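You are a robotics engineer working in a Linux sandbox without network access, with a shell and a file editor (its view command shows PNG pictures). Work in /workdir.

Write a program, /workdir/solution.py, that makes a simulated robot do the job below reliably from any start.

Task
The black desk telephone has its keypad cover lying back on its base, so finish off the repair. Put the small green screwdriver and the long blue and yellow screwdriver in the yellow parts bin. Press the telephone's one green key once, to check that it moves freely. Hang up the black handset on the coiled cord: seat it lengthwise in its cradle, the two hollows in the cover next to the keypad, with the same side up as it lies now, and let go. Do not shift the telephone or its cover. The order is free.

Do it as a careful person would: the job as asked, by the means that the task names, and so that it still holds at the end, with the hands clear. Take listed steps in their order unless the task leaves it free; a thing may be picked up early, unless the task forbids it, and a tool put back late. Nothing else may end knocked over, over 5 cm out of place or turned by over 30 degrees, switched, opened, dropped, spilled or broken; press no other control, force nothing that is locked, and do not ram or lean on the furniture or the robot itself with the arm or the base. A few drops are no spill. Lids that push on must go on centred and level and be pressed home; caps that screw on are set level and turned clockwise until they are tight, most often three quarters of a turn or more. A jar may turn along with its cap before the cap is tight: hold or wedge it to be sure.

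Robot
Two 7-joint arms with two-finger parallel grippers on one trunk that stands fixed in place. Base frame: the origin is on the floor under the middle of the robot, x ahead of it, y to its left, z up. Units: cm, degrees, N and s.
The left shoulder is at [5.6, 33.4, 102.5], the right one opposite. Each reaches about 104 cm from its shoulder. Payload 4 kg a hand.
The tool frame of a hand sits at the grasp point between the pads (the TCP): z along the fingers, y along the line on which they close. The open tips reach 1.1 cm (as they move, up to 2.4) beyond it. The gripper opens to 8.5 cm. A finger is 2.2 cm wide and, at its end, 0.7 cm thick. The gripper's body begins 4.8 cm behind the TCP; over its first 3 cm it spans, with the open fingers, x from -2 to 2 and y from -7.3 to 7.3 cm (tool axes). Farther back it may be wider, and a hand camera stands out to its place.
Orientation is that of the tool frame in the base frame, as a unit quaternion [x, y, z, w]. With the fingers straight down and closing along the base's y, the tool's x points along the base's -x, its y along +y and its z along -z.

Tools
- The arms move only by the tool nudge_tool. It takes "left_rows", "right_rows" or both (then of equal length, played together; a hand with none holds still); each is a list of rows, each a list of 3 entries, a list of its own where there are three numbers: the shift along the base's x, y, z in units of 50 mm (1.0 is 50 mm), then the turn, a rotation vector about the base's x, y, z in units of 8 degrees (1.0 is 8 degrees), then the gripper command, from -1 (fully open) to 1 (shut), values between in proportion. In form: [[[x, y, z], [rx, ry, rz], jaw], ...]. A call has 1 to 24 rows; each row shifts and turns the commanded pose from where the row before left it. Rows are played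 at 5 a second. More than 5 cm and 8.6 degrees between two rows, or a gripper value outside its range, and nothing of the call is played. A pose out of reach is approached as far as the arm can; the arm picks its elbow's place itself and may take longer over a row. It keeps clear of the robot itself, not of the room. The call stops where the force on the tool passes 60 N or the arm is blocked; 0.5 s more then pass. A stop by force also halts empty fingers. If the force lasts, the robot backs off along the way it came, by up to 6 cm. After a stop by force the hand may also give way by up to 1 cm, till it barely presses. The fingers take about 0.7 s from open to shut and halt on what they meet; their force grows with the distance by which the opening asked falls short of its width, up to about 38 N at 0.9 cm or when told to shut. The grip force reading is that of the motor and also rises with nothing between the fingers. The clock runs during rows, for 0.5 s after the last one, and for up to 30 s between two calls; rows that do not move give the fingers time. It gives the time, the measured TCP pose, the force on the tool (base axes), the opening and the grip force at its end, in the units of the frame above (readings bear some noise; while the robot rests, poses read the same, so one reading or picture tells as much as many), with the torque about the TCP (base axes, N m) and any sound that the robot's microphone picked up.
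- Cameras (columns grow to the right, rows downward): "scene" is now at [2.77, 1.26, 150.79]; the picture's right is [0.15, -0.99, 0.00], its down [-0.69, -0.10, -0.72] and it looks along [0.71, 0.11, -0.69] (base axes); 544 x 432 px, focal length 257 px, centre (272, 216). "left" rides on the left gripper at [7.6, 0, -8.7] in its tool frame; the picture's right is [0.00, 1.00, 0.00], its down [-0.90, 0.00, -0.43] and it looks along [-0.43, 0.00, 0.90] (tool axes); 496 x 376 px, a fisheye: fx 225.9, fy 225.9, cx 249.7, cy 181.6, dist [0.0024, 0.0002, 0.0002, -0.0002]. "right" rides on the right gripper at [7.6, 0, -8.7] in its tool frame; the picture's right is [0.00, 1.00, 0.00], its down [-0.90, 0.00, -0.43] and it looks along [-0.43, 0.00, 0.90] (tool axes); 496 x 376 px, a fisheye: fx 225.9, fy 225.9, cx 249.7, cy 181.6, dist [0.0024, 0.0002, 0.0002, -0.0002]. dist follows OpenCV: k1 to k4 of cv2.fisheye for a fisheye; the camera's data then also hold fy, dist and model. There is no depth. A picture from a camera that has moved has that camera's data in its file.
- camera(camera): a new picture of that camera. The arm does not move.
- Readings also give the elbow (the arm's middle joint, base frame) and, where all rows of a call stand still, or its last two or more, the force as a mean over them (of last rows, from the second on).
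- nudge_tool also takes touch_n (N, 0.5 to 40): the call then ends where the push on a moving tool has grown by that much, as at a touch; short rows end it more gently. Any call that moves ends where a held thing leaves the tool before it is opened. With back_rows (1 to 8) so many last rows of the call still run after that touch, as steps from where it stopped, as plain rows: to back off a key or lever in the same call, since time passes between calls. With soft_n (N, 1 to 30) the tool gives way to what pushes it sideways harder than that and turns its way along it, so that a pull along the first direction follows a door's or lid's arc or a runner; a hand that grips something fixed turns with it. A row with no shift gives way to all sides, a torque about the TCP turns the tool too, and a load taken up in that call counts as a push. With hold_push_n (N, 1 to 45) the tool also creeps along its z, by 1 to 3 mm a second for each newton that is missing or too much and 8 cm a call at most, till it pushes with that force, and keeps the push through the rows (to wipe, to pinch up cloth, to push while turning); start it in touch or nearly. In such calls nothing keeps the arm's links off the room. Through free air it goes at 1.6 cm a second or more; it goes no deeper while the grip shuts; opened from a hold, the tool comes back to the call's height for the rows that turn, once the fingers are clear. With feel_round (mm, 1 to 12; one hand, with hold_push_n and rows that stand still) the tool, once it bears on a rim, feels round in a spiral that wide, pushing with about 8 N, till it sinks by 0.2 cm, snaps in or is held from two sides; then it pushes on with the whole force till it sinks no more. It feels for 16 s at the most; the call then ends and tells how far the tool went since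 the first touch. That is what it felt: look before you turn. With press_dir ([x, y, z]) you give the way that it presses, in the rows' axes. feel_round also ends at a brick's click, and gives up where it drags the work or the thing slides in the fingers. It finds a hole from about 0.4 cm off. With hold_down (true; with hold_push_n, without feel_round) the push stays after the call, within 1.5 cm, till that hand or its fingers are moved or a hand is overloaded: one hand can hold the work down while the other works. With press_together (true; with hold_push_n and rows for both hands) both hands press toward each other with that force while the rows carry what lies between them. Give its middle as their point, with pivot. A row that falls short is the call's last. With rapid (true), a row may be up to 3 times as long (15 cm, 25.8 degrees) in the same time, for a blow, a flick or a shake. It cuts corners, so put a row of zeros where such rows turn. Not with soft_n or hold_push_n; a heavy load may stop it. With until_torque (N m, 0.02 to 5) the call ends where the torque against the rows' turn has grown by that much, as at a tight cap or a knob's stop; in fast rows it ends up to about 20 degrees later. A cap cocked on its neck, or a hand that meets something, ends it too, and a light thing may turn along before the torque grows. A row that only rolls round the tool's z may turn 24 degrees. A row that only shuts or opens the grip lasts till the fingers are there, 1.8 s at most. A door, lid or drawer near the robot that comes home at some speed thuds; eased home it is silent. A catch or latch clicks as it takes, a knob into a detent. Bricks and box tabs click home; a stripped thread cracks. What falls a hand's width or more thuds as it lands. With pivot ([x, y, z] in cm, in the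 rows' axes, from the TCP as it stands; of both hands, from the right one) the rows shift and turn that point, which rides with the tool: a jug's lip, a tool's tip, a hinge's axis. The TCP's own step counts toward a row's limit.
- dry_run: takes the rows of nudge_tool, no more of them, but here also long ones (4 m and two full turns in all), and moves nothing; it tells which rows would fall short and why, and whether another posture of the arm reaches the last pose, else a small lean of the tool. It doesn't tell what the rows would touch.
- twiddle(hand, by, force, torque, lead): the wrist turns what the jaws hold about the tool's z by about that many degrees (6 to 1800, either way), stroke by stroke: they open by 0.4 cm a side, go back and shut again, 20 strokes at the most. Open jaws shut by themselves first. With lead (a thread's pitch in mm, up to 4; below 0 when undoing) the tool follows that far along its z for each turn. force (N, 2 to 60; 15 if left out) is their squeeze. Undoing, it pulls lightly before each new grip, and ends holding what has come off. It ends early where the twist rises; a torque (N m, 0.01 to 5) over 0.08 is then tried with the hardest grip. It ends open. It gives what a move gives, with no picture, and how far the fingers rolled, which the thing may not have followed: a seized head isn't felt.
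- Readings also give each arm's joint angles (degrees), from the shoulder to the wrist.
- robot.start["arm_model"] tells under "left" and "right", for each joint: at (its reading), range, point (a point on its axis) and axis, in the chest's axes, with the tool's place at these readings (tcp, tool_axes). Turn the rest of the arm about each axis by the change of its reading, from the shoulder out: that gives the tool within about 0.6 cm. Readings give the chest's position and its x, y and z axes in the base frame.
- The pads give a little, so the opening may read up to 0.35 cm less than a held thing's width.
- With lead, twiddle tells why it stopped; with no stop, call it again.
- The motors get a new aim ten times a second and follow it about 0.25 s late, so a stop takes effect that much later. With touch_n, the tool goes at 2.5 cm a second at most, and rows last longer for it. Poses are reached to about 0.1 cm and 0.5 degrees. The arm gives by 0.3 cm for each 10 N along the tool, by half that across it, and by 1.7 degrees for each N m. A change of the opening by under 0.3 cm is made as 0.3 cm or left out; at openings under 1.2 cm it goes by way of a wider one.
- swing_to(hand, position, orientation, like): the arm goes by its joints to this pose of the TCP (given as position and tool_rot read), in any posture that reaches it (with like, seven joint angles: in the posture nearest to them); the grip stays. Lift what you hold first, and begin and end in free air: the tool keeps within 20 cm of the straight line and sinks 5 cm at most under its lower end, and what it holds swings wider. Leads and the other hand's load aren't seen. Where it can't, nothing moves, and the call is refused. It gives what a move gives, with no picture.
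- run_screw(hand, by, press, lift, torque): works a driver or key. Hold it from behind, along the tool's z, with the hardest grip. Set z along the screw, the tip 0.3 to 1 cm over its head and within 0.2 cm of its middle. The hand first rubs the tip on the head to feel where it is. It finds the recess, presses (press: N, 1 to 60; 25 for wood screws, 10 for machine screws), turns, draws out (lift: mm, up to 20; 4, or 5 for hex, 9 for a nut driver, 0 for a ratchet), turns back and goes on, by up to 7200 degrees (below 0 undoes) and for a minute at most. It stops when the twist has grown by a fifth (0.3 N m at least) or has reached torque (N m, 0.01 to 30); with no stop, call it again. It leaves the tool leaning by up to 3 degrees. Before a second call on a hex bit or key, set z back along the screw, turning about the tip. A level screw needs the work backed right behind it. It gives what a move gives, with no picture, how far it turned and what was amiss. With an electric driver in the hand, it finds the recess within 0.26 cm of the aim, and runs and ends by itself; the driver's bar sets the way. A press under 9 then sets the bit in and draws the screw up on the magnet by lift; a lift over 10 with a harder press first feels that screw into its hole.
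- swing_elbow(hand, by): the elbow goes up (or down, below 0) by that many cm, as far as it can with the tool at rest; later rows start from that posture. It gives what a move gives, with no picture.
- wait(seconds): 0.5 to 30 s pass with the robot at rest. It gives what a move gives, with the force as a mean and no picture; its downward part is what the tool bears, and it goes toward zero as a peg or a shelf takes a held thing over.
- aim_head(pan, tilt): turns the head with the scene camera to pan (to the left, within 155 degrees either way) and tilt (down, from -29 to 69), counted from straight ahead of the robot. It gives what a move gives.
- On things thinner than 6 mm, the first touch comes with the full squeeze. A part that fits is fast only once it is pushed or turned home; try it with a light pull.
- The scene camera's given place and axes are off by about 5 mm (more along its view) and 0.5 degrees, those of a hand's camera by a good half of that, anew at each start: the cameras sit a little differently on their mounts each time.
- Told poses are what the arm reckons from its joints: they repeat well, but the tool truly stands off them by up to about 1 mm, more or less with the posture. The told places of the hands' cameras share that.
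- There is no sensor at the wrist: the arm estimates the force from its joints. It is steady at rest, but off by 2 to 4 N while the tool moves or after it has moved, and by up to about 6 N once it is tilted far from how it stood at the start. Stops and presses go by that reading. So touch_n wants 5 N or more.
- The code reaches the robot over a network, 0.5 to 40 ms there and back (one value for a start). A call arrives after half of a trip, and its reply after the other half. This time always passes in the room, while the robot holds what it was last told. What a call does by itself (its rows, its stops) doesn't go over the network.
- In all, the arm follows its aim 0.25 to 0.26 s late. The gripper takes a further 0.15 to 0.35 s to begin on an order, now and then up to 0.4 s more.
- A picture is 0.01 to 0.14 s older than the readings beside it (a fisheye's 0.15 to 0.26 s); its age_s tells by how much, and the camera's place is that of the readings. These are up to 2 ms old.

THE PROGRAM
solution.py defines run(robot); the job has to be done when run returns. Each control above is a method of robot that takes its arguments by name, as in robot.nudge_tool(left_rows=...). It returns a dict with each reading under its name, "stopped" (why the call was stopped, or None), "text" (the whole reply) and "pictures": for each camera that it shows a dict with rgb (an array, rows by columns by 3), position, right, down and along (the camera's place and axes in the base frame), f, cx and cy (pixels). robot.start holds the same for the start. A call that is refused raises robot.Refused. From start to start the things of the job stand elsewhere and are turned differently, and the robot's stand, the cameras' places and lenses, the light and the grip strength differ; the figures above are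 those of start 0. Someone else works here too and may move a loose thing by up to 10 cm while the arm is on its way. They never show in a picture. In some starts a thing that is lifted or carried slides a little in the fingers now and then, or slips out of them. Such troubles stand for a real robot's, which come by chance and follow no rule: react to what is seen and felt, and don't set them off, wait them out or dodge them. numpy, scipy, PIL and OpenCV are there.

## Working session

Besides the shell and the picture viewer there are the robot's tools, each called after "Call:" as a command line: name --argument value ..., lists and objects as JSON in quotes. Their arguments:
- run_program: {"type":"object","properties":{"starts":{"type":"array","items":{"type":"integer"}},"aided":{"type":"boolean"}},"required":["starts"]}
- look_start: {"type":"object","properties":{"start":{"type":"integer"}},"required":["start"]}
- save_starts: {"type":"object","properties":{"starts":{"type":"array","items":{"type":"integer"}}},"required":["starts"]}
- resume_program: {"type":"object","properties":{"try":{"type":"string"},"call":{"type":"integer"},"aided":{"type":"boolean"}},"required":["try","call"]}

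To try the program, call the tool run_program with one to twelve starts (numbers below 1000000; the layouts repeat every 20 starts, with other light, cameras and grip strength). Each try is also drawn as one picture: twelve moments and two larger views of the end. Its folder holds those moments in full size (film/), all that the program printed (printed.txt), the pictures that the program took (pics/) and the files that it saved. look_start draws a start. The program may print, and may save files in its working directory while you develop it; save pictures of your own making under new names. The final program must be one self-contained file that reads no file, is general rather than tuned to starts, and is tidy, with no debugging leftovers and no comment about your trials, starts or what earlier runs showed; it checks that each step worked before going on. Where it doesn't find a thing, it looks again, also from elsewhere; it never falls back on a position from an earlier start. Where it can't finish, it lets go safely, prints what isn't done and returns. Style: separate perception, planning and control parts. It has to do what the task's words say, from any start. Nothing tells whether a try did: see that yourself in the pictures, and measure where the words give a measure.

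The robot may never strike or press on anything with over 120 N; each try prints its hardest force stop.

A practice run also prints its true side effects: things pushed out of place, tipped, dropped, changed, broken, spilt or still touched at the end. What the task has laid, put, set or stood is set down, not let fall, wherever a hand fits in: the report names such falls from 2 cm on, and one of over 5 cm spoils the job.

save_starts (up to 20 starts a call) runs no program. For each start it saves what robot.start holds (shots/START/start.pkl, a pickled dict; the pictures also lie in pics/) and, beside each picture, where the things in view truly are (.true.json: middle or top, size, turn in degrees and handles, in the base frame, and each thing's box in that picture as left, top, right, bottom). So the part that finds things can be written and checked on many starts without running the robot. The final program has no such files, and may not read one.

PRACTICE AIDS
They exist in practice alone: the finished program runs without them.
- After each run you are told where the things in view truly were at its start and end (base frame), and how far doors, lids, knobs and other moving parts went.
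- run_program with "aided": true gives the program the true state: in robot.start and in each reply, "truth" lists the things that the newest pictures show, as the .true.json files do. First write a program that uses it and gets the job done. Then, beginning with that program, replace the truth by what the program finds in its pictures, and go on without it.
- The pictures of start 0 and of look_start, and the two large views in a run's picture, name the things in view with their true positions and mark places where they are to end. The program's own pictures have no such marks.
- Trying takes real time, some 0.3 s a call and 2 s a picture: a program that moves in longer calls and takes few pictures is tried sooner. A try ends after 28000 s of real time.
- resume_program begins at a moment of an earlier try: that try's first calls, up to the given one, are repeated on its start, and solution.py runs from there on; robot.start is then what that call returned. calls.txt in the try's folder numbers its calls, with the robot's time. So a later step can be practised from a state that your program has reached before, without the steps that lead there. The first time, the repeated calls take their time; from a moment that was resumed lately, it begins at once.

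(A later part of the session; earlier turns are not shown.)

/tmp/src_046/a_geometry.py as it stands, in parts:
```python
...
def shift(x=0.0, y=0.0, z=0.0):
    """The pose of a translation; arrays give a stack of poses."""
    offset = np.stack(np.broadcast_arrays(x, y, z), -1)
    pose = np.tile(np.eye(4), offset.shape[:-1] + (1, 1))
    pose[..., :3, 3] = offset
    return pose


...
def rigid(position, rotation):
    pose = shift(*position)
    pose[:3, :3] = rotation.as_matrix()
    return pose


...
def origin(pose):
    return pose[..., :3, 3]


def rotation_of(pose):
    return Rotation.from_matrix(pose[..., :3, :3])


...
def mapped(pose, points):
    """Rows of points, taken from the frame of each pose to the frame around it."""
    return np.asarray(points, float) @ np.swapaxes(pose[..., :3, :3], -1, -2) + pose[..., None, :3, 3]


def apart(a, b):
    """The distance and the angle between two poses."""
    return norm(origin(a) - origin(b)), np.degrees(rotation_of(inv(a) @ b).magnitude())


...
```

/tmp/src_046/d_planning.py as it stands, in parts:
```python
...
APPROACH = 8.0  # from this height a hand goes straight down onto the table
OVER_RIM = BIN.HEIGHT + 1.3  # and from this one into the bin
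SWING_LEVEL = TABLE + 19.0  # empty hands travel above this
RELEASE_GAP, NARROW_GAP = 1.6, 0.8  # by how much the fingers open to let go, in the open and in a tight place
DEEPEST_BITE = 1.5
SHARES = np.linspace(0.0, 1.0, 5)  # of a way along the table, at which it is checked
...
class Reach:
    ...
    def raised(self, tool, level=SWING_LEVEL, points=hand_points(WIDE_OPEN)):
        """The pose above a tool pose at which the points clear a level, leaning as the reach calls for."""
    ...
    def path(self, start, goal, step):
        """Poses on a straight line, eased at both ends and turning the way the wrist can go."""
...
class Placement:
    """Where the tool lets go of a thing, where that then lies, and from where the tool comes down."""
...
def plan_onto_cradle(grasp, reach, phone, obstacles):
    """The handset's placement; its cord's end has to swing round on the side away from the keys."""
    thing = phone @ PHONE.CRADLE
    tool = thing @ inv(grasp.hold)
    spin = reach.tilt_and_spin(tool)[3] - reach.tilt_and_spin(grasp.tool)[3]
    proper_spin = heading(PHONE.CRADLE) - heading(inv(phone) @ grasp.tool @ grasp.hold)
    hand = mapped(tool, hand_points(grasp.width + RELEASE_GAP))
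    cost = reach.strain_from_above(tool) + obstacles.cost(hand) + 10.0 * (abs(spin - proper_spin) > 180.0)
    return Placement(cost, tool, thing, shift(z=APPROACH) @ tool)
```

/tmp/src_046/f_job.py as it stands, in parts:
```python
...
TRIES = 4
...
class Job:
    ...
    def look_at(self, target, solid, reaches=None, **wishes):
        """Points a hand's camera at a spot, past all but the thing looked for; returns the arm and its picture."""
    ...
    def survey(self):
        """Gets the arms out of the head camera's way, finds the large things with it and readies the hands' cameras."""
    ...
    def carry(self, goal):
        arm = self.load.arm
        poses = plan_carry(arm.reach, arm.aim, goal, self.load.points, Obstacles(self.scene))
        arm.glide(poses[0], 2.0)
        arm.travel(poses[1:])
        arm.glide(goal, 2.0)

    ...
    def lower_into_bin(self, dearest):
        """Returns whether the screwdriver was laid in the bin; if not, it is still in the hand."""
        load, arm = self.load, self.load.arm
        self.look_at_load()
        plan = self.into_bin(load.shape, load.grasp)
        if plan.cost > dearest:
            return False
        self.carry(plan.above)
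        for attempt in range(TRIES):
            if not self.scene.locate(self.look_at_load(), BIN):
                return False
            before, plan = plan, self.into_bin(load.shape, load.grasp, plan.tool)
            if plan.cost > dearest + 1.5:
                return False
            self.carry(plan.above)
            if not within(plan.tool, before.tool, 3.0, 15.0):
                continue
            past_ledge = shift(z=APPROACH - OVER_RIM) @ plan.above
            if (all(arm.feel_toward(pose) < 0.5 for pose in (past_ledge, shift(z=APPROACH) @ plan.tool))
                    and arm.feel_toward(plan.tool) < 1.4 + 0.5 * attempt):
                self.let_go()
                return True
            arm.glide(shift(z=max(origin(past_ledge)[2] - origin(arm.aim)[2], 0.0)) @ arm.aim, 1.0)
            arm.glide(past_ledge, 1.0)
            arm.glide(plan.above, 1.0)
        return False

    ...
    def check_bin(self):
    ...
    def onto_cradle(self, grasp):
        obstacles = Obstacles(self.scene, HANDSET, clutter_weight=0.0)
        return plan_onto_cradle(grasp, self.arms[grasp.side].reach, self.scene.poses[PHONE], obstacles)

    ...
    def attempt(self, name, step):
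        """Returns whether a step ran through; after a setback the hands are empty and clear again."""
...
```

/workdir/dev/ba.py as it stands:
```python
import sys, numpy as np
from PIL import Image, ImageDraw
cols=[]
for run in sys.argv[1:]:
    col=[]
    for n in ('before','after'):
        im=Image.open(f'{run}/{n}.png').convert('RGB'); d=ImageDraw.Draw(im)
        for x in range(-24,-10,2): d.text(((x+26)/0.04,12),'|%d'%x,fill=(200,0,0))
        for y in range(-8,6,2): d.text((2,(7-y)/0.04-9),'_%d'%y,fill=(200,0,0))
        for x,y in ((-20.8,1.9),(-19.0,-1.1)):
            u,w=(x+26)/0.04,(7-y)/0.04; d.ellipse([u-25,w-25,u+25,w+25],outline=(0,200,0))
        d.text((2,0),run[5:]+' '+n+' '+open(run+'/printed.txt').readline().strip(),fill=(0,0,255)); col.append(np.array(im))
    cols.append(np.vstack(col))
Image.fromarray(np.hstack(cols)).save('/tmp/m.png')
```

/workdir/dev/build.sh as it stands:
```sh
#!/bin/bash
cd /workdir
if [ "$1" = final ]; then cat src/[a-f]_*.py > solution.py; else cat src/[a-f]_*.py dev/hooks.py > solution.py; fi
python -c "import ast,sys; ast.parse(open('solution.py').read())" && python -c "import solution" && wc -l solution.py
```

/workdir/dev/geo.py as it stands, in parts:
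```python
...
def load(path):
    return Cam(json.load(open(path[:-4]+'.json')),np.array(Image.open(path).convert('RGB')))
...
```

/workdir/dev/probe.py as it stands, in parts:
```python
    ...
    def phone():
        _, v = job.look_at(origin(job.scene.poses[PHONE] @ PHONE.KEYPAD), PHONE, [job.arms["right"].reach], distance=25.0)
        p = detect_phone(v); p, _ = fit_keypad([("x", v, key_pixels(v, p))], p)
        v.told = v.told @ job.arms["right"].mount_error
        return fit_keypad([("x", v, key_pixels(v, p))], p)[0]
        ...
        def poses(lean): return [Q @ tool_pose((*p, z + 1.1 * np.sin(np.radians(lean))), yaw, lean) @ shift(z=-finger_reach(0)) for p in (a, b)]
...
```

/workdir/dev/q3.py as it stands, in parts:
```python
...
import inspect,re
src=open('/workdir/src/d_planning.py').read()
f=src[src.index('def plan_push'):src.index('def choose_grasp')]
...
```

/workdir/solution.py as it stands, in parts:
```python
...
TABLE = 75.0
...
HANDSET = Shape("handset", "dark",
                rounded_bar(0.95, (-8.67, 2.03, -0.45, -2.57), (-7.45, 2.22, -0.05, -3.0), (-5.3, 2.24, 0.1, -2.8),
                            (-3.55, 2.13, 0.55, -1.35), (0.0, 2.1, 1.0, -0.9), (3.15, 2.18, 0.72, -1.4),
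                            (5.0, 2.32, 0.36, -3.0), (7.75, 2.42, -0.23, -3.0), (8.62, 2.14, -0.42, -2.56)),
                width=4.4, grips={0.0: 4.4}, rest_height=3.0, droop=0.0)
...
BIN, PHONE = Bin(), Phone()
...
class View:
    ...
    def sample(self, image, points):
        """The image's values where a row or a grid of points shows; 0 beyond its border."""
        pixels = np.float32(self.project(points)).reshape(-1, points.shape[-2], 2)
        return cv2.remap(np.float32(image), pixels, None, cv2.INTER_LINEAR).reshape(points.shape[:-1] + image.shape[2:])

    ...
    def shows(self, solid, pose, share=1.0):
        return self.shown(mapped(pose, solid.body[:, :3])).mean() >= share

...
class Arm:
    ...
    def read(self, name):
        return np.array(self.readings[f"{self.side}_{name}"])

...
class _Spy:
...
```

View /tmp/m.png

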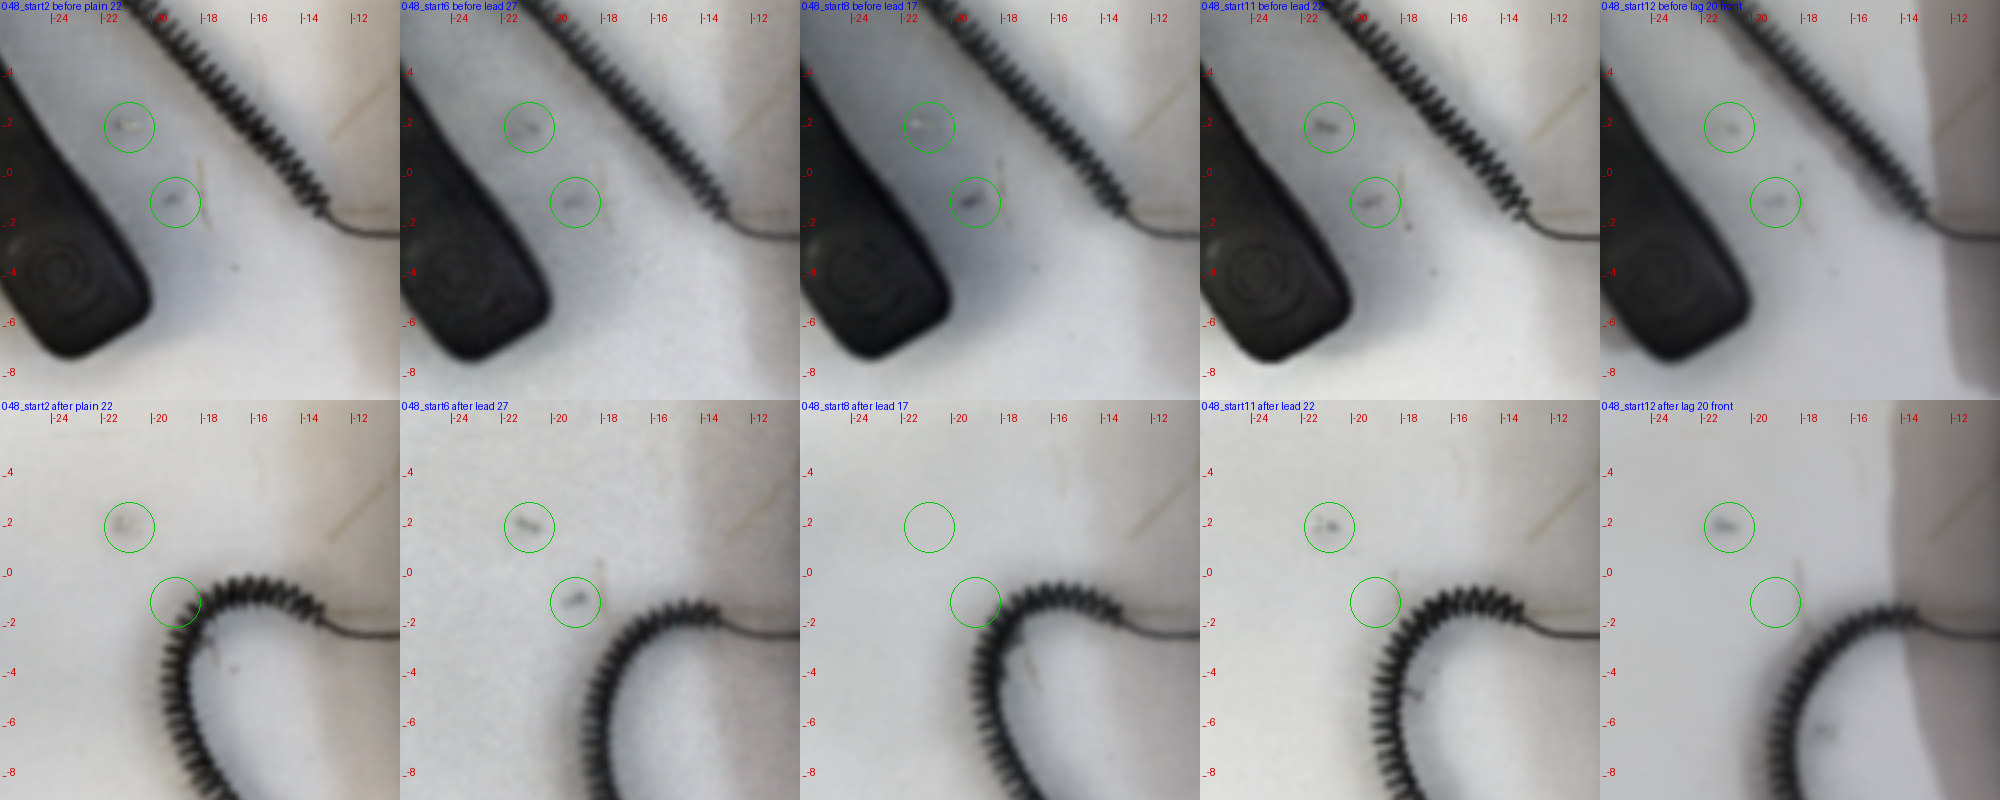

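```bash
cd /workdir && ls -d runs/* | wc -l; grep -H "Could not" runs/*/printed.txt | sed 's#/printed.txt:Could not# #' | cut -c1-170 | awk '{k=$0; if(!(k in s)){s[k]=1; print}}' | tail -80
```

```text
145
runs/017_start20  put the blue screwdriver in the bin: the right arm did not get through: out of reach
runs/017_start20  put the green screwdriver in the bin: the right arm did not get through: out of reach
runs/017_start20  hang up the handset: the handset is not to be seen
runs/017_start20  park an arm: the right arm did not get through: out of reach
runs/017_start21  put the green screwdriver in the bin: there is no room to lay the green screwdriver down
runs/019_start24  put the green screwdriver in the bin: it slipped out of the fingers
runs/021_start33  hang up the handset: it slipped out of the fingers
runs/021_start34  put the blue screwdriver in the bin: it slipped out of the fingers
runs/021_start34  put the blue screwdriver in the bin: the fingers did not get hold of the blue screwdriver
runs/021_start47  put the blue screwdriver in the bin: it slipped out of the fingers
runs/024_start34  hang up the handset: it slipped out of the fingers
runs/025_start60  put the blue screwdriver in the bin: it slipped out of the fingers
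runs/025_start60  hang up the handset: it slipped out of the fingers
runs/025_start61  put the green screwdriver in the bin: it slipped out of the fingers
runs/025_start61  put the green screwdriver in the bin: no hand can take the green screwdriver where it lies
runs/025_start61  put the blue screwdriver in the bin: it slipped out of the fingers
runs/025_start61  hang up the handset: it slipped out of the fingers
runs/025_start62  put the green screwdriver in the bin: it slipped out of the fingers
runs/025_start62  put the green screwdriver in the bin: no hand can take the green screwdriver where it lies
runs/025_start62  put the blue screwdriver in the bin: it slipped out of the fingers
runs/025_start62  hang up the handset: it slipped out of the fingers
runs/025_start62  hang up the handset: no hand can take the handset where it lies
runs/025_start63  put the green screwdriver in the bin: it slipped out of the fingers
runs/025_start63  put the blue screwdriver in the bin: it slipped out of the fingers
runs/025_start63  hang up the handset: it slipped out of the fingers
runs/025_start64  put the blue screwdriver in the bin: it slipped out of the fingers
runs/025_start64  hang up the handset: it slipped out of the fingers
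runs/025_start64  hang up the handset: the handset does not show in the cradle
runs/025_start64  hang up the handset: the handset is not to be seen
runs/025_start65  put the green screwdriver in the bin: it slipped out of the fingers
runs/025_start65  put the blue screwdriver in the bin: it slipped out of the fingers
runs/025_start65  hang up the handset: it slipped out of the fingers
runs/025_start65  hang up the handset: the handset is not to be seen
runs/025_start66  put the green screwdriver in the bin: it slipped out of the fingers
runs/025_start66  put the blue screwdriver in the bin: it slipped out of the fingers
runs/025_start66  hang up the handset: it slipped out of the fingers
runs/025_start66  hang up the handset: no hand can take the handset where it lies
runs/025_start67  put the green screwdriver in the bin: it slipped out of the fingers
runs/025_start67  put the blue screwdriver in the bin: it slipped out of the fingers
runs/025_start67  hang up the handset: it slipped out of the fingers
runs/025_start67  hang up the handset: the fingers did not get hold of the handset
runs/025_start67  hang up the handset: the handset did not settle on the hook
runs/026_start62  put the green screwdriver in the bin: it slipped out of the fingers
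runs/026_start62  put the blue screwdriver in the bin: it slipped out of the fingers
runs/026_start62  hang up the handset: it slipped out of the fingers
runs/026_start65  put the green screwdriver in the bin: it slipped out of the fingers
runs/026_start65  put the blue screwdriver in the bin: it slipped out of the fingers
runs/026_start65  put the blue screwdriver in the bin: the blue screwdriver is not to be seen
runs/026_start65  hang up the handset: it slipped out of the fingers
runs/026_start66  put the green screwdriver in the bin: it slipped out of the fingers
runs/026_start66  put the blue screwdriver in the bin: it slipped out of the fingers
runs/026_start66  hang up the handset: it slipped out of the fingers
runs/026_start68  put the green screwdriver in the bin: it slipped out of the fingers
runs/026_start68  put the blue screwdriver in the bin: it slipped out of the fingers
runs/026_start68  hang up the handset: it slipped out of the fingers
runs/026_start69  put the green screwdriver in the bin: it slipped out of the fingers
runs/026_start69  put the green screwdriver in the bin: no hand can take the green screwdriver where it lies
runs/026_start69  put the blue screwdriver in the bin: it slipped out of the fingers
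runs/026_start69  hang up the handset: it slipped out of the fingers
runs/026_start70  put the green screwdriver in the bin: it slipped out of the fingers
runs/026_start70  put the blue screwdriver in the bin: it slipped out of the fingers
runs/026_start70  hang up the handset: it slipped out of the fingers
runs/028_start71  put the green screwdriver in the bin: it slipped out of the fingers
runs/032_start100  put the blue screwdriver in the bin: it slipped out of the fingers
runs/032_start120  hang up the handset: it slipped out of the fingers
runs/032_start81  put the blue screwdriver in the bin: it slipped out of the fingers
runs/032_start83  put the blue screwdriver in the bin: it slipped out of the fingers
runs/032_start87  hang up the handset: it slipped out of the fingers
runs/032_start89  put the blue screwdriver in the bin: it slipped out of the fingers
runs/039_start91  put the green screwdriver in the bin: it slipped out of the fingers
runs/039_start92  hang up the handset: it slipped out of the fingers
runs/039_start99  put the blue screwdriver in the bin: it slipped out of the fingers
runs/039_start99  put the blue screwdriver in the bin: no hand can take the blue screwdriver where it lies
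runs/040_start99  put the blue screwdriver in the bin: it slipped out of the fingers
runs/043_start14  put the blue screwdriver in the bin: the fingers did not get hold of the blue screwdriver
runs/043_start17  survey the bench: the fingers did not get hold of the blue screwdriver
runs/043_start18  survey the bench: it slipped out of the fingers
runs/043_start8  survey the bench: not enough values to unpack (expected 3, got 1)
runs/045_start6  put the green screwdriver in the bin: no hand can take the green screwdriver where it lies
runs/046_start107  put the green screwdriver in the bin: it slipped out of the fingers
```

```bash
cd /workdir && cat src/e_control.py; cat dev/dropper.py | head -50
```

```text
# ======================================================================================
# Control: the moves of the arms
# ======================================================================================

TOUCH = 10.0


class Setback(Exception):
    """A step did not work out."""


class Arm:
    """One arm; aim is the pose that it was last told, from which its next rows count."""

    def __init__(self, robot, side, readings):
        self.robot, self.side, self.readings = robot, side, readings
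        joints = readings["arm_model"][side]["point"]
        shoulder = np.array([*joints[0][:2], joints[1][2]]) @ readings["chest axes"] + readings["chest position"]
        self.reach = Reach(side, shoulder)
        self.home = tool_pose(shoulder + (20.0, -7.0 * np.sign(shoulder[1]), 15.5), 0.0)
        self.aim, self.jaw = self.pose, -1.0
        self.mount_error, self.calibrated = np.eye(4), False
        self.clicks = 0

    def read(self, name):
        return np.array(self.readings[f"{self.side}_{name}"])

    @property
    def pose(self):
        return rigid(self.read("position"), Rotation.from_quat(self.read("tool_rot")))

    @property
    def width(self):
        return float(self.read("grip_width"))

    @property
    def parked(self):
        return within(self.pose, self.home, 2.0, 2.0)

    def call(self, control, **arguments):
        """Runs a control and keeps its readings; returns why it was stopped, if it was."""
        try:
            self.readings.update(getattr(self.robot, control)(**arguments))
        except self.robot.Refused as refusal:
            raise Setback(f"the {self.side} arm refused a move: {refusal}") from refusal
        self.clicks += self.readings["text"].count("click")
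        return self.readings["stopped"]

    def look(self):
        self.call("wait", seconds=0.5)
        view = View(self.robot.camera(camera=self.side)["pictures"][self.side], self.mount_error)
        return view.without([mapped(self.pose, piece) for piece in hand_pieces(self.width)])

    def play(self, rows, **options):
        return self.call("nudge_tool", **{f"{self.side}_rows": rows}, **options)

    def follow(self, poses, **options):
        """Plays the rows from the aim through these poses; returns whether they all ran."""
        rows = [[list((origin(b) - origin(a)) / 5.0), list(rotation_of(b @ inv(a)).as_rotvec(degrees=True) / 8.0),
                 self.jaw] for a, b in zip([self.aim, *poses], poses)]
        ran = not any(self.play(rows[first:first + 24], **options) for first in range(0, len(rows), 24))
        self.aim = poses[-1] if ran else self.pose
        if "left the tool" in (self.readings["stopped"] or ""):
            raise Setback("it slipped out of the fingers")
        return ran

    def reaches(self, poses, **options):
        """Follows the poses; returns whether the tool arrived at the last."""
        if not self.follow(poses, **options):
            return False
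        if not within(self.pose, self.aim, 0.5, 2.5):
            self.call("wait", seconds=1.0)
        arrived = within(self.pose, self.aim, 0.8, 3.0)
        if not arrived:
            self.aim = self.pose
        return arrived

    def travel(self, poses):
        """Follows the poses through free air, keeping the elbow up."""
        for first in range(0, len(poses), 18):
            if not self.reaches(poses[first:first + 18]):
                raise Setback(f"the {self.side} arm did not get through: {self.readings['stopped'] or 'out of reach'}")
            if len(poses) > 9 and abs(self.read("joint angles")[2]) > 20.0:
                self.call("swing_elbow", hand=self.side, by=15.0)

    def glide(self, goal, step=2.5):
        if not within(self.aim, goal, 0.02, 0.1):
            self.travel(self.reach.path(self.aim, goal, step)[1:])

    def head_for(self, goal, step, **options):
        """Goes straight toward a goal as far as it can; returns whether it arrived."""
        return within(self.aim, goal, 0.02, 0.1) or self.reaches(self.reach.path(self.aim, goal, step)[1:], **options)

    def feel_toward(self, goal):
        """Moves slowly, ending at a touch; returns how far the goal is still off."""
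        self.head_for(goal, 0.5, touch_n=TOUCH)
        return apart(self.pose, goal)[0]

    def press(self, pose, direction, depths, most):
        """Steps to depths along a direction, up to a push of most newtons or just past a click; returns the latter."""
        clicks, resting = self.clicks, self.read("wrist_force")
        for depth in depths:
            clicked = self.clicks > clicks
            ran = self.follow([shift(*(depth * direction)) @ pose] * 3)
            if clicked or not ran or (resting - self.read("wrist_force")) @ direction > most:
                break
        return self.clicks > clicks

    def swing(self, goal):
        """Takes the empty hand through free air to a pose, into the posture with the elbow high."""
        stopped = self.call("swing_to", hand=self.side, position=list(origin(goal)),
                            orientation=list(rotation_of(goal).as_quat()), like=list(self.reach.joints(goal)))
        self.aim = self.pose
        if stopped:
            raise Setback(f"the {self.side} arm was stopped: {stopped}")

    def set_opening(self, opening):
        jaw = float(np.clip(1.0 - 2.0 * opening / WIDE_OPEN, -1.0, 1.0))
        if jaw != self.jaw:
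            self.jaw = jaw
            self.play([[[0, 0, 0], [0, 0, 0], jaw]] * 3)

    def withdraw(self):
        """Takes the empty hand straight up as far as it reaches, on to the swing level, and opens it there."""
        rises = np.arange(SWING_LEVEL - lowest(self.aim, hand_points(WIDE_OPEN)), 0.5, -1.0)
        if len(rises):
            possible = np.isfinite(self.reach.strain(shift(z=rises) @ self.aim)) | (rises < APPROACH)
            self.head_for(shift(z=rises[possible][0]) @ self.aim, 1.5)
            if not self.head_for(self.reach.raised(self.aim), 3.5):
                self.draw_in()
        self.set_opening(WIDE_OPEN)

    def draw_in(self):
        """Takes the hand straight back to its place by the shoulder, without turning it."""
        self.head_for(rigid(origin(self.home), rotation_of(self.aim)), 3.5)

    def park(self):
        if not self.parked:
            self.withdraw()
            self.swing(self.home)


@dataclass
class Load:
    """A thing in a hand."""
    arm: Arm
    shape: Shape
    grasp: Grasp

    @property
    def pose(self):
        return self.arm.pose @ self.grasp.hold

    @property
    def points(self):
        return np.vstack([hand_points(self.grasp.width), mapped(self.grasp.hold, self.shape.edges)])

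    @property
    def gripped(self):
        return self.arm.width > 0.4 * self.grasp.width




# ---- development only: drops a load once at a random point of its way ----
_jobs = []
_init = Job.__init__
def _init2(self, robot):
    _init(self, robot); _jobs.append(self)
    seed = int(np.asarray(robot.start["pictures"]["scene"]["rgb"], np.int64).sum()) + SEED
    rng = np.random.default_rng(seed)
    self._left = {s: rng.uniform(*r) for s, r in WAYS().items()}
    _p("drops", {s.name: round(v, 1) for s, v in self._left.items()})
Job.__init__ = _init2
_play = Arm.play
def _play2(self, rows, **options):
    job = _jobs[-1]; load = job.load
    if load is None or load.arm is not self or load.shape not in job._left or "touch_n" in options or load.grasp.on_shaft:
        return _play(self, rows, **options)
    for k, row in enumerate(rows):
        job._left[load.shape] -= 5 * norm(row[0])
        if job._left[load.shape] < 0:
            del job._left[load.shape]
            _play(self, rows[:k + 1], **options)
            _p("! DROP", load.shape.name, _ps(load.pose))
            jaw = 1.0 - 2.0 * (load.grasp.width + 0.5) / WIDE_OPEN
            _play(self, [[[0, 0, 0], [0, 0, 0], jaw]] * 5)
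            _play(self, [[[0, 0, 0], [0, 0, 0], 1.0]] * 3)
            self.readings["stopped"] = "the held thing left the tool"
            return self.readings["stopped"]
    return _play(self, rows, **options)
Arm.play = _play2
SEED = 0
WAYS = lambda: {GREEN: (6, 32), BLUE: (6, 30), HANDSET: (6, 33)}
```

```bash
cd /workdir && cat dev/ed.py && python - <<'E'
import sys; sys.path.insert(0,'dev')
import re
p='src/d_planning.py'; s=open(p).read()
s=s.replace('''SWING_LEVEL = TABLE + 19.0  # empty hands travel above this
''','''SWING_LEVEL = TABLE + 19.0  # empty hands travel above this
CORD_LEVEL = TABLE + 26.0  # a handset above this holds its cord off the table
''')
s=s.replace('''    return Placement(cost, tool, thing, shift(z=APPROACH) @ tool)
''','''    return Placement(cost, tool, thing, shift(z=APPROACH) @ tool)


def beside(phone, pose, distance):
    """A pose shifted off the telephone, to the side of its cord."""
    return shift(*(-distance * phone[:3, 0])) @ pose


def plan_turn_round(reach, start, seated, phone, points):
    """Between which poses the handset is turned the cradle's way, so that its cord does not sweep the table."""
    if apart(start, seated)[1] < 45.0:
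        return []
    turned = beside(phone, seated, 16.0)
    return [reach.raised(pose, CORD_LEVEL, points) for pose in (rigid(origin(turned), rotation_of(start)), turned)]
''')
open(p,'w').write(s)
p='src/f_job.py'; s=open(p).read()
s=s.replace('''        load, arm = self.load, self.load.arm
        for _ in range(TRIES):
            # Beside the telephone the handset stands out against the table, and the keypad shows.
            beside = shift(*(-11.0 * self.scene.poses[PHONE][:3, 0]))
            self.carry(beside @ self.onto_cradle(load.grasp).above)
''','''        load, arm, phone = self.load, self.load.arm, self.scene.poses[PHONE]
        for pose in plan_turn_round(arm.reach, arm.aim, self.onto_cradle(load.grasp).tool, phone, load.points):
            self.carry(pose)
        for _ in range(TRIES):
            # Beside the telephone the handset stands out against the table, and the keypad shows.
            self.carry(beside(phone, self.onto_cradle(load.grasp).above, 11.0))
''')
open(p,'w').write(s)
E
cat > dev/cordexp.py <<'E'


# ---- development only: how the handset's way bears on what its cord sweeps ----
from PIL import Image as _Image
def _shot(job, name):
    P = job.scene.poses[PHONE]
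    _, v = job.look_at(mapped(P, [(-19, -1, 0)])[0], HANDSET, [job.arms["left"].reach], distance=25.0)
    xs, ys = np.meshgrid(np.arange(-26, -10, 0.04), np.arange(7, -9, -0.04))
    _Image.fromarray(np.uint8(np.clip(v.sample(v.rgb, mapped(P, np.stack([xs, ys, 0 * xs + 0.1], -1))) / 1.3, 0, 1) * 255)).save(name)
def run(robot):
    robot = _Spy(robot)
    job = Job(robot); job.survey(); job.check_bin()
    print("-")
    _shot(job, "before.png")
    any(job.attempt("hang up", job.hang_up) for _ in range(3))
    _shot(job, "after.png")
E
dev/build.sh && cat dev/cordexp.py >> solution.py && python -c "import solution"; grep -n "def apart" -A6 src/a_geometry.py
```

```text
def edit(path, *pairs):
    s=open('/workdir/src/'+path).read()
    for a,b in pairs:
        assert s.count(a)==1,(path,a,s.count(a))
        s=s.replace(a,b)
    open('/workdir/src/'+path,'w').write(s)
def between(path,a,b,new):
    s=open('/workdir/src/'+path).read(); i=s.index(a); j=s.index(b,i); open('/workdir/src/'+path,'w').write(s[:i]+new+s[j:])
2076 solution.py
71:def apart(a, b):
72-    """The distance and the angle between two poses."""
73-    return norm(origin(a) - origin(b)), np.degrees(rotation_of(inv(a) @ b).magnitude())
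74-
75-
76-def within(a, b, distance, angle):
77-    return bool(np.less(apart(a, b), (distance, angle)).all())
```

Call:
run_program --starts '[1,3,7,13]' --aided true

```text
start 1: the program ran to its end; ended at 207 s after 96 calls; force stops 0; side effects: none; picture: runs/049_start1/film.png
truly, at the start (base frame, cm): green screwdriver middle [77.4, 28.4, 75.6], turned 36.0 degrees; parts bin middle [64.0, 32.9, 81.2], turned -45.0 degrees; blue screwdriver middle [73.1, -7.6, 75.9], turned -141.0 degrees; telephone handset middle [44.3, 17.6, 77.0], turned 166.0 degrees; handset cradle top [56.9, 0.8, 77.7], turned -45.0 degrees; star key middle [56.3, -6.4, 78.2], slid to -0.0 (shut 0.0, open 0.2); seven key middle [57.6, -5.2, 78.3], slid to -0.0 (shut 0.0, open 0.2); zero key middle [57.9, -8.0, 78.2], slid to -0.0 (shut 0.0, open 0.2); four key middle [58.9, -3.9, 78.5], slid to -0.0 (shut 0.0, open 0.2); five key middle [60.5, -5.4, 78.5], slid to -0.0 (shut 0.0, open 0.2); one key middle [60.2, -2.6, 78.7], slid to -0.0 (shut 0.0, open 0.2); six key middle [62.0, -7.0, 78.5], slid to -0.0 (shut 0.0, open 0.2); telephone cover middle [61.5, -2.2, 78.0], turned -45.0 degrees; strip of black tape middle [37.7, 5.1, 75.0], turned -45.0 degrees; telephone base middle [63.1, -0.7, 76.7], turned -46.0 degrees; smartphone middle [73.7, -18.0, 79.5], turned -40.0 degrees
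truly, at the end (base frame, cm): green screwdriver middle [77.4, 28.4, 75.6], turned 36.0 degrees; parts bin middle [64.0, 32.9, 81.2], turned -45.0 degrees; blue screwdriver middle [73.1, -7.6, 75.9], turned -141.0 degrees; speaker key middle [61.3, -11.3, 78.2], slid to -0.0 (shut 0.0, open 0.2); telephone handset middle [56.8, 0.6, 79.7], turned -44.0 degrees; handset cradle top [56.9, 0.8, 77.7], turned -45.0 degrees; strip of black tape middle [37.7, 5.1, 75.0], turned -45.0 degrees; coiled cord middle [46.4, -1.9, 75.5]; one key middle [60.2, -2.6, 78.7], slid to -0.0 (shut 0.0, open 0.2); four key middle [58.9, -3.9, 78.5], slid to -0.0 (shut 0.0, open 0.2); mute key middle [61.8, -1.4, 78.8], slid to -0.0 (shut 0.0, open 0.2); volume key middle [63.0, -0.1, 79.0], slid to -0.0 (shut 0.0, open 0.2); seven key middle [57.6, -5.2, 78.3], slid to -0.0 (shut 0.0, open 0.2); star key middle [56.3, -6.4, 78.2], slid to -0.0 (shut 0.0, open 0.2); hold key middle [63.0, -2.6, 78.8], slid to -0.0 (shut 0.0, open 0.2); telephone cover middle [61.5, -2.2, 78.0], turned -45.0 degrees
truly, parts that move: star key slides from 0 (shut) to 2 (open) mm: -0 at the start, -0 to -0 on the way, -0 at the end; seven key slides from 0 (shut) to 2 (open) mm: -0 at the start, -0 to -0 on the way, -0 at the end; zero key slides from 0 (shut) to 2 (open) mm: -0 at the start, -0 to -0 on the way, -0 at the end; four key slides from 0 (shut) to 2 (open) mm: -0 at the start, -0 to -0 on the way, -0 at the end; five key slides from 0 (shut) to 2 (open) mm: -0 at the start, -0 to -0 on the way, -0 at the end; one key slides from 0 (shut) to 2 (open) mm: -0 at the start, -0 to -0 on the way, -0 at the end; six key slides from 0 (shut) to 2 (open) mm: -0 at the start, -0 to -0 on the way, -0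 at the end; multimeter dial turns from 0 (shut) to 90 (open) degrees: -0 at the start, -0 to -0 on the way, -0 at the end
-
Could not hang up: it slipped out of the fingers

start 3: the program ran to its end; ended at 172 s after 78 calls; force stops 0; side effects: none; picture: runs/049_start3/film.png
truly, at the start (base frame, cm): green screwdriver middle [78.4, 0.2, 75.6], turned 21.0 degrees; parts bin middle [67.5, 15.2, 81.2], turned -45.0 degrees; blue screwdriver middle [76.6, -25.3, 75.9], turned -141.0 degrees; telephone handset middle [47.8, 0.0, 77.0], turned 166.0 degrees; handset cradle top [60.4, -16.9, 77.7], turned -45.0 degrees; telephone cover middle [65.0, -19.8, 78.0], turned -45.0 degrees; strip of black tape middle [41.2, -12.6, 75.0], turned -45.0 degrees; telephone base middle [66.7, -18.3, 76.7], turned -46.0 degrees
truly, at the end (base frame, cm): green screwdriver middle [78.4, 0.2, 75.6], turned 21.0 degrees; parts bin middle [67.5, 15.2, 81.2], turned -45.0 degrees; blue screwdriver middle [76.6, -25.3, 75.9], turned -141.0 degrees; speaker key middle [64.8, -29.0, 78.2], slid to -0.0 (shut 0.0, open 0.2); telephone handset middle [60.2, -17.1, 79.7], turned -45.0 degrees; handset cradle top [60.4, -16.9, 77.7], turned -45.0 degrees; strip of black tape middle [41.2, -12.6, 75.0], turned -45.0 degrees; coiled cord middle [49.8, -19.5, 75.5]; one key middle [63.7, -20.3, 78.7], slid to -0.0 (shut 0.0, open 0.2); mute key middle [65.3, -19.0, 78.8], slid to -0.0 (shut 0.0, open 0.2); four key middle [62.4, -21.5, 78.5], slid to -0.0 (shut 0.0, open 0.2); volume key middle [66.5, -17.8, 79.0], slid to -0.0 (shut 0.0, open 0.2); seven key middle [61.1, -22.8, 78.3], slid to -0.0 (shut 0.0, open 0.2); star key middle [59.9, -24.1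, 78.2], slid to -0.0 (shut 0.0, open 0.2); hold key middle [66.5, -20.2, 78.8], slid to -0.0 (shut 0.0, open 0.2); telephone cover middle [65.0, -19.8, 78.0], turned -45.0 degrees
truly, parts that move: multimeter dial turns from 0 (shut) to 90 (open) degrees: -0 at the start, -0 to -0 on the way, -0 at the end; glue gun trigger slides from 0 (shut) to 11 (open) mm: -0 at the start, -0 to -0 on the way, -0 at the end; speaker key slides from 0 (shut) to 2 (open) mm: -0 at the start, -0 to -0 on the way, -0 at the end; mute key slides from 0 (shut) to 2 (open) mm: -0 at the start, -0 to -0 on the way, -0 at the end; volume key slides from 0 (shut) to 2 (open) mm: -0 at the start, -0 to -0 on the way, -0 at the end; one key slides from 0 (shut) to 2 (open) mm: -0 at the start, -0 to -0 on the way, -0 at the end; hold key slides from 0 (shut) to 2 (open) mm: -0 at the start, -0 to -0 on the way, -0 at the end; exit key slides from 0 (shut) to 2 (open) mm: -0 at the start, -0 to -0 on the way, -0 at the end
-

start 7: the program ran to its end; ended at 163 s after 75 calls; force stops 0; side effects: none; picture: runs/049_start7/film.png
truly, at the start (base frame, cm): green screwdriver middle [76.4, 21.6, 75.6], turned 103.0 degrees; parts bin middle [67.5, 36.4, 81.2], turned -45.0 degrees; blue screwdriver middle [76.6, -4.1, 75.9], turned -141.0 degrees; telephone handset middle [47.8, 21.2, 77.0], turned 166.0 degrees; handset cradle top [60.4, 4.3, 77.7], turned -45.0 degrees; coiled cord middle [53.3, 24.6, 75.5]; strip of black tape middle [41.2, 8.6, 75.0], turned -45.0 degrees
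truly, at the end (base frame, cm): green screwdriver middle [76.4, 21.6, 75.6], turned 103.0 degrees; parts bin middle [67.5, 36.4, 81.2], turned -45.0 degrees; blue screwdriver middle [76.6, -4.1, 75.9], turned -141.0 degrees; speaker key middle [64.8, -7.8, 78.2], slid to -0.0 (shut 0.0, open 0.2); telephone handset middle [60.3, 4.1, 79.7], turned -44.0 degrees; handset cradle top [60.4, 4.3, 77.7], turned -45.0 degrees; strip of black tape middle [41.2, 8.6, 75.0], turned -45.0 degrees; coiled cord middle [49.9, 1.6, 75.5]; one key middle [63.7, 1.0, 78.7], slid to -0.0 (shut 0.0, open 0.2); four key middle [62.4, -0.3, 78.5], slid to -0.0 (shut 0.0, open 0.2); mute key middle [65.3, 2.2, 78.8], slid to -0.0 (shut 0.0, open 0.2); volume key middle [66.5, 3.4, 79.0], slid to -0.0 (shut 0.0, open 0.2); seven key middle [61.1, -1.6, 78.3], slid to -0.0 (shut 0.0, open 0.2); star key middle [59.9, -2.9, 78.2], slid to -0.0 (shut 0.0, open 0.2); hold key middle [66.5, 1.0, 78.8], slid to -0.0 (shut 0.0, open 0.2); telephone cover middle [65.0, 1.4, 78.0], turned -45.0 degrees
truly, parts that move: speaker key slides from 0 (shut) to 2 (open) mm: -0 at the start, -0 to -0 on the way, -0 at the end; hold key slides from 0 (shut) to 2 (open) mm: -0 at the start, -0 to -0 on the way, -0 at the end; mute key slides from 0 (shut) to 2 (open) mm: -0 at the start, -0 to -0 on the way, -0 at the end; exit key slides from 0 (shut) to 2 (open) mm: -0 at the start, -0 to -0 on the way, -0 at the end; memory one key slides from 0 (shut) to 2 (open) mm: -0 at the start, -0 to -0 on the way, -0 at the end; two key slides from 0 (shut) to 2 (open) mm: -0 at the start, -0 to -0 on the way, -0 at the end; volume key slides from 0 (shut) to 2 (open) mm: -0 at the start, -0 to -0 on the way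, -0 at the end; one key slides from 0 (shut) to 2 (open) mm: -0 at the start, -0 to -0 on the way, -0 at the end
-

start 13: the program ran to its end; ended at 166 s after 77 calls; force stops 0; side effects: none; picture: runs/049_start13/film.png
truly, at the start (base frame, cm): green screwdriver middle [71.1, 8.2, 75.6], turned -14.0 degrees; parts bin middle [64.0, 25.8, 81.2], turned -45.0 degrees; blue screwdriver middle [73.1, -14.7, 75.9], turned -141.0 degrees; telephone handset middle [44.3, 10.6, 77.0], turned 166.0 degrees; handset cradle top [56.9, -6.3, 77.7], turned -45.0 degrees; coiled cord middle [49.8, 14.0, 75.5]; strip of black tape middle [37.7, -2.0, 75.0], turned -45.0 degrees
truly, at the end (base frame, cm): green screwdriver middle [71.1, 8.2, 75.6], turned -14.0 degrees; parts bin middle [64.0, 25.8, 81.2], turned -45.0 degrees; blue screwdriver middle [73.1, -14.7, 75.9], turned -141.0 degrees; speaker key middle [61.3, -18.4, 78.2], slid to -0.0 (shut 0.0, open 0.2); telephone handset middle [56.8, -6.6, 79.7], turned -45.0 degrees; handset cradle top [56.9, -6.3, 77.7], turned -45.0 degrees; strip of black tape middle [37.7, -2.0, 75.0], turned -45.0 degrees; coiled cord middle [46.2, -8.8, 75.5]; one key middle [60.2, -9.7, 78.7], slid to -0.0 (shut 0.0, open 0.2); four key middle [58.9, -10.9, 78.5], slid to -0.0 (shut 0.0, open 0.2); mute key middle [61.8, -8.4, 78.8], slid to -0.0 (shut 0.0, open 0.2); volume key middle [63.0, -7.2, 79.0], slid to -0.0 (shut 0.0, open 0.2); seven key middle [57.6, -12.2, 78.3], slid to -0.0 (shut 0.0, open 0.2); star key middle [56.3, -13.5, 78.2], slid to -0.0 (shut 0.0, open 0.2); hold key middle [63.0, -9.6, 78.8], slid to -0.0 (shut 0.0, open 0.2); telephone cover middle [61.5, -9.2, 78.0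], turned -45.0 degrees
truly, parts that move: speaker key slides from 0 (shut) to 2 (open) mm: -0 at the start, -0 to -0 on the way, -0 at the end; hold key slides from 0 (shut) to 2 (open) mm: -0 at the start, -0 to -0 on the way, -0 at the end; mute key slides from 0 (shut) to 2 (open) mm: -0 at the start, -0 to -0 on the way, -0 at the end; two key slides from 0 (shut) to 2 (open) mm: -0 at the start, -0 to -0 on the way, -0 at the end; one key slides from 0 (shut) to 2 (open) mm: -0 at the start, -0 to -0 on the way, -0 at the end; memory one key slides from 0 (shut) to 2 (open) mm: -0 at the start, -0 to -0 on the way, -0 at the end; exit key slides from 0 (shut) to 2 (open) mm: -0 at the start, -0 to -0 on the way, -0 at the end; volume key slides from 0 (shut) to 2 (open) mm: -0 at the start, -0 to -0 on the way, -0 at the end
-
```

```bash
cd /workdir && python dev/ba.py runs/049_start1 runs/049_start3 runs/049_start7 runs/049_start13; grep -n -B6 -A12 "left the tool" runs/049_start1/log.txt | cut -c1-200
```

```text
81-        #43 nudge_tool L t=115 rows 23 at [44.24, 17.55, 78.22] F [-0.7, 0.7, 1.4] w 7.04 j3 1
82-      < feel_toward 0.10
83-      #45 camera left
84-      #46 nudge_tool L t=117 rows 1 at [44.23, 17.47, 78.8] F [-1.4, 0.9, 0.2] w 7.04 j3 1
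85-      #47 nudge_tool L t=119 rows 3 at [44.23, 17.47, 78.79] F [-1.4, 0.8, 0.4] w 4.44 j3 1 | telep [0.0, -0.0, 1.8] span 4.0
86-    < close_on True
87:    #48 nudge_tool L t=120 rows 7 at [44.25, 17.52, 86.18] F [-1.7, 0.2, -0.5] w 0.00 j3 1 STOPPED row 7 (left hand): the held thing left the tool; the commanded p | telep [1.0, 0.1, 9.1] span 4.0
88-  ! pick_up: it slipped out of the fingers
89-! hang_up: it slipped out of the fingers
90-> recover
91-  > let_go
92-    #50 nudge_tool L t=124 rows 3 at [44.26, 17.5, 86.18] F [-1.7, -0.3, 0.0] w 6.01 j3 1
93-    #51 nudge_tool L t=126 rows 8 at [44.21, 17.56, 95.26] F [-2.8, 1.9, 1.7] w 6.01 j3 -0
94-    #52 nudge_tool L t=128 rows 3 at [44.22, 17.55, 95.26] F [-2.7, 1.8, 1.7] w 8.53 j3 -0
95-> hang_up
96-  > pick_up handset function
97-    > hover_over handset function
98-      > find handset
99-        #53 swing_to L t=132 at [44.52, 17.05, 95.39] F [-1.6, -0.7, 1.1] w 8.53 j3 0
```

View /tmp/m.png

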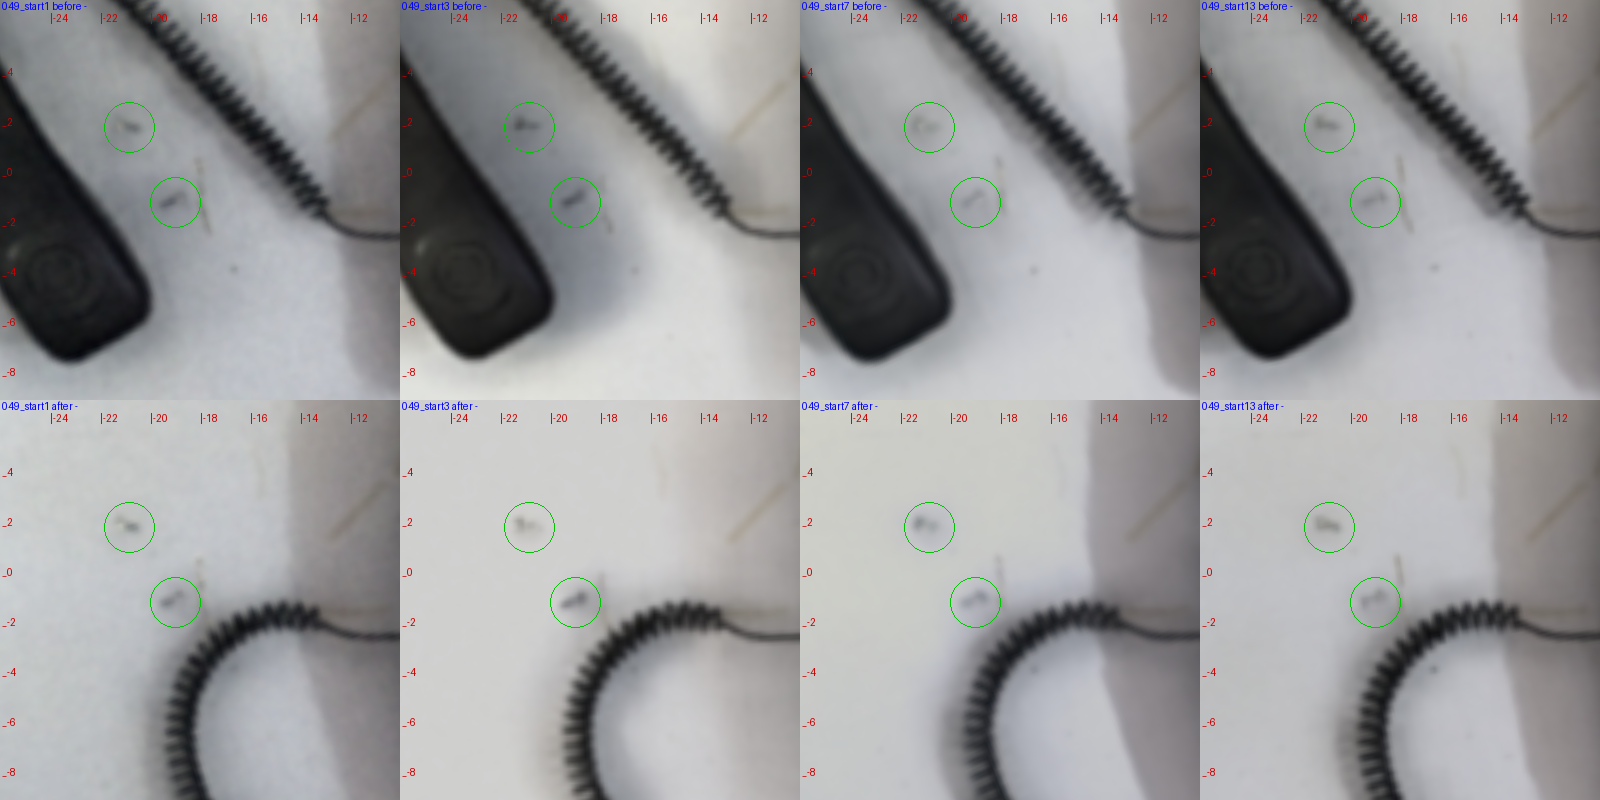

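```bash
cd /workdir && sed -e 's/job._left\[load.shape\] -= 5 \* norm(row\[0\])/job._left[load.shape] -= max(5 * norm(row[0]), 1.5 * norm(row[1]))/' -e 's/^WAYS = .*/WAYS = lambda: {HANDSET: (20, 62)}/' dev/dropper.py > dev/dropper_high.py && cat > dev/hangonly.py <<'E'


def run(robot):
    robot = _Spy(robot)
    job = Job(robot); job.survey(); job.check_bin()
    print(any(job.attempt("hang up", job.hang_up) for _ in range(3)))
E
dev/build.sh && cat dev/dropper_high.py dev/hangonly.py >> solution.py && python -c "import solution"
```

```text
2076 solution.py
```

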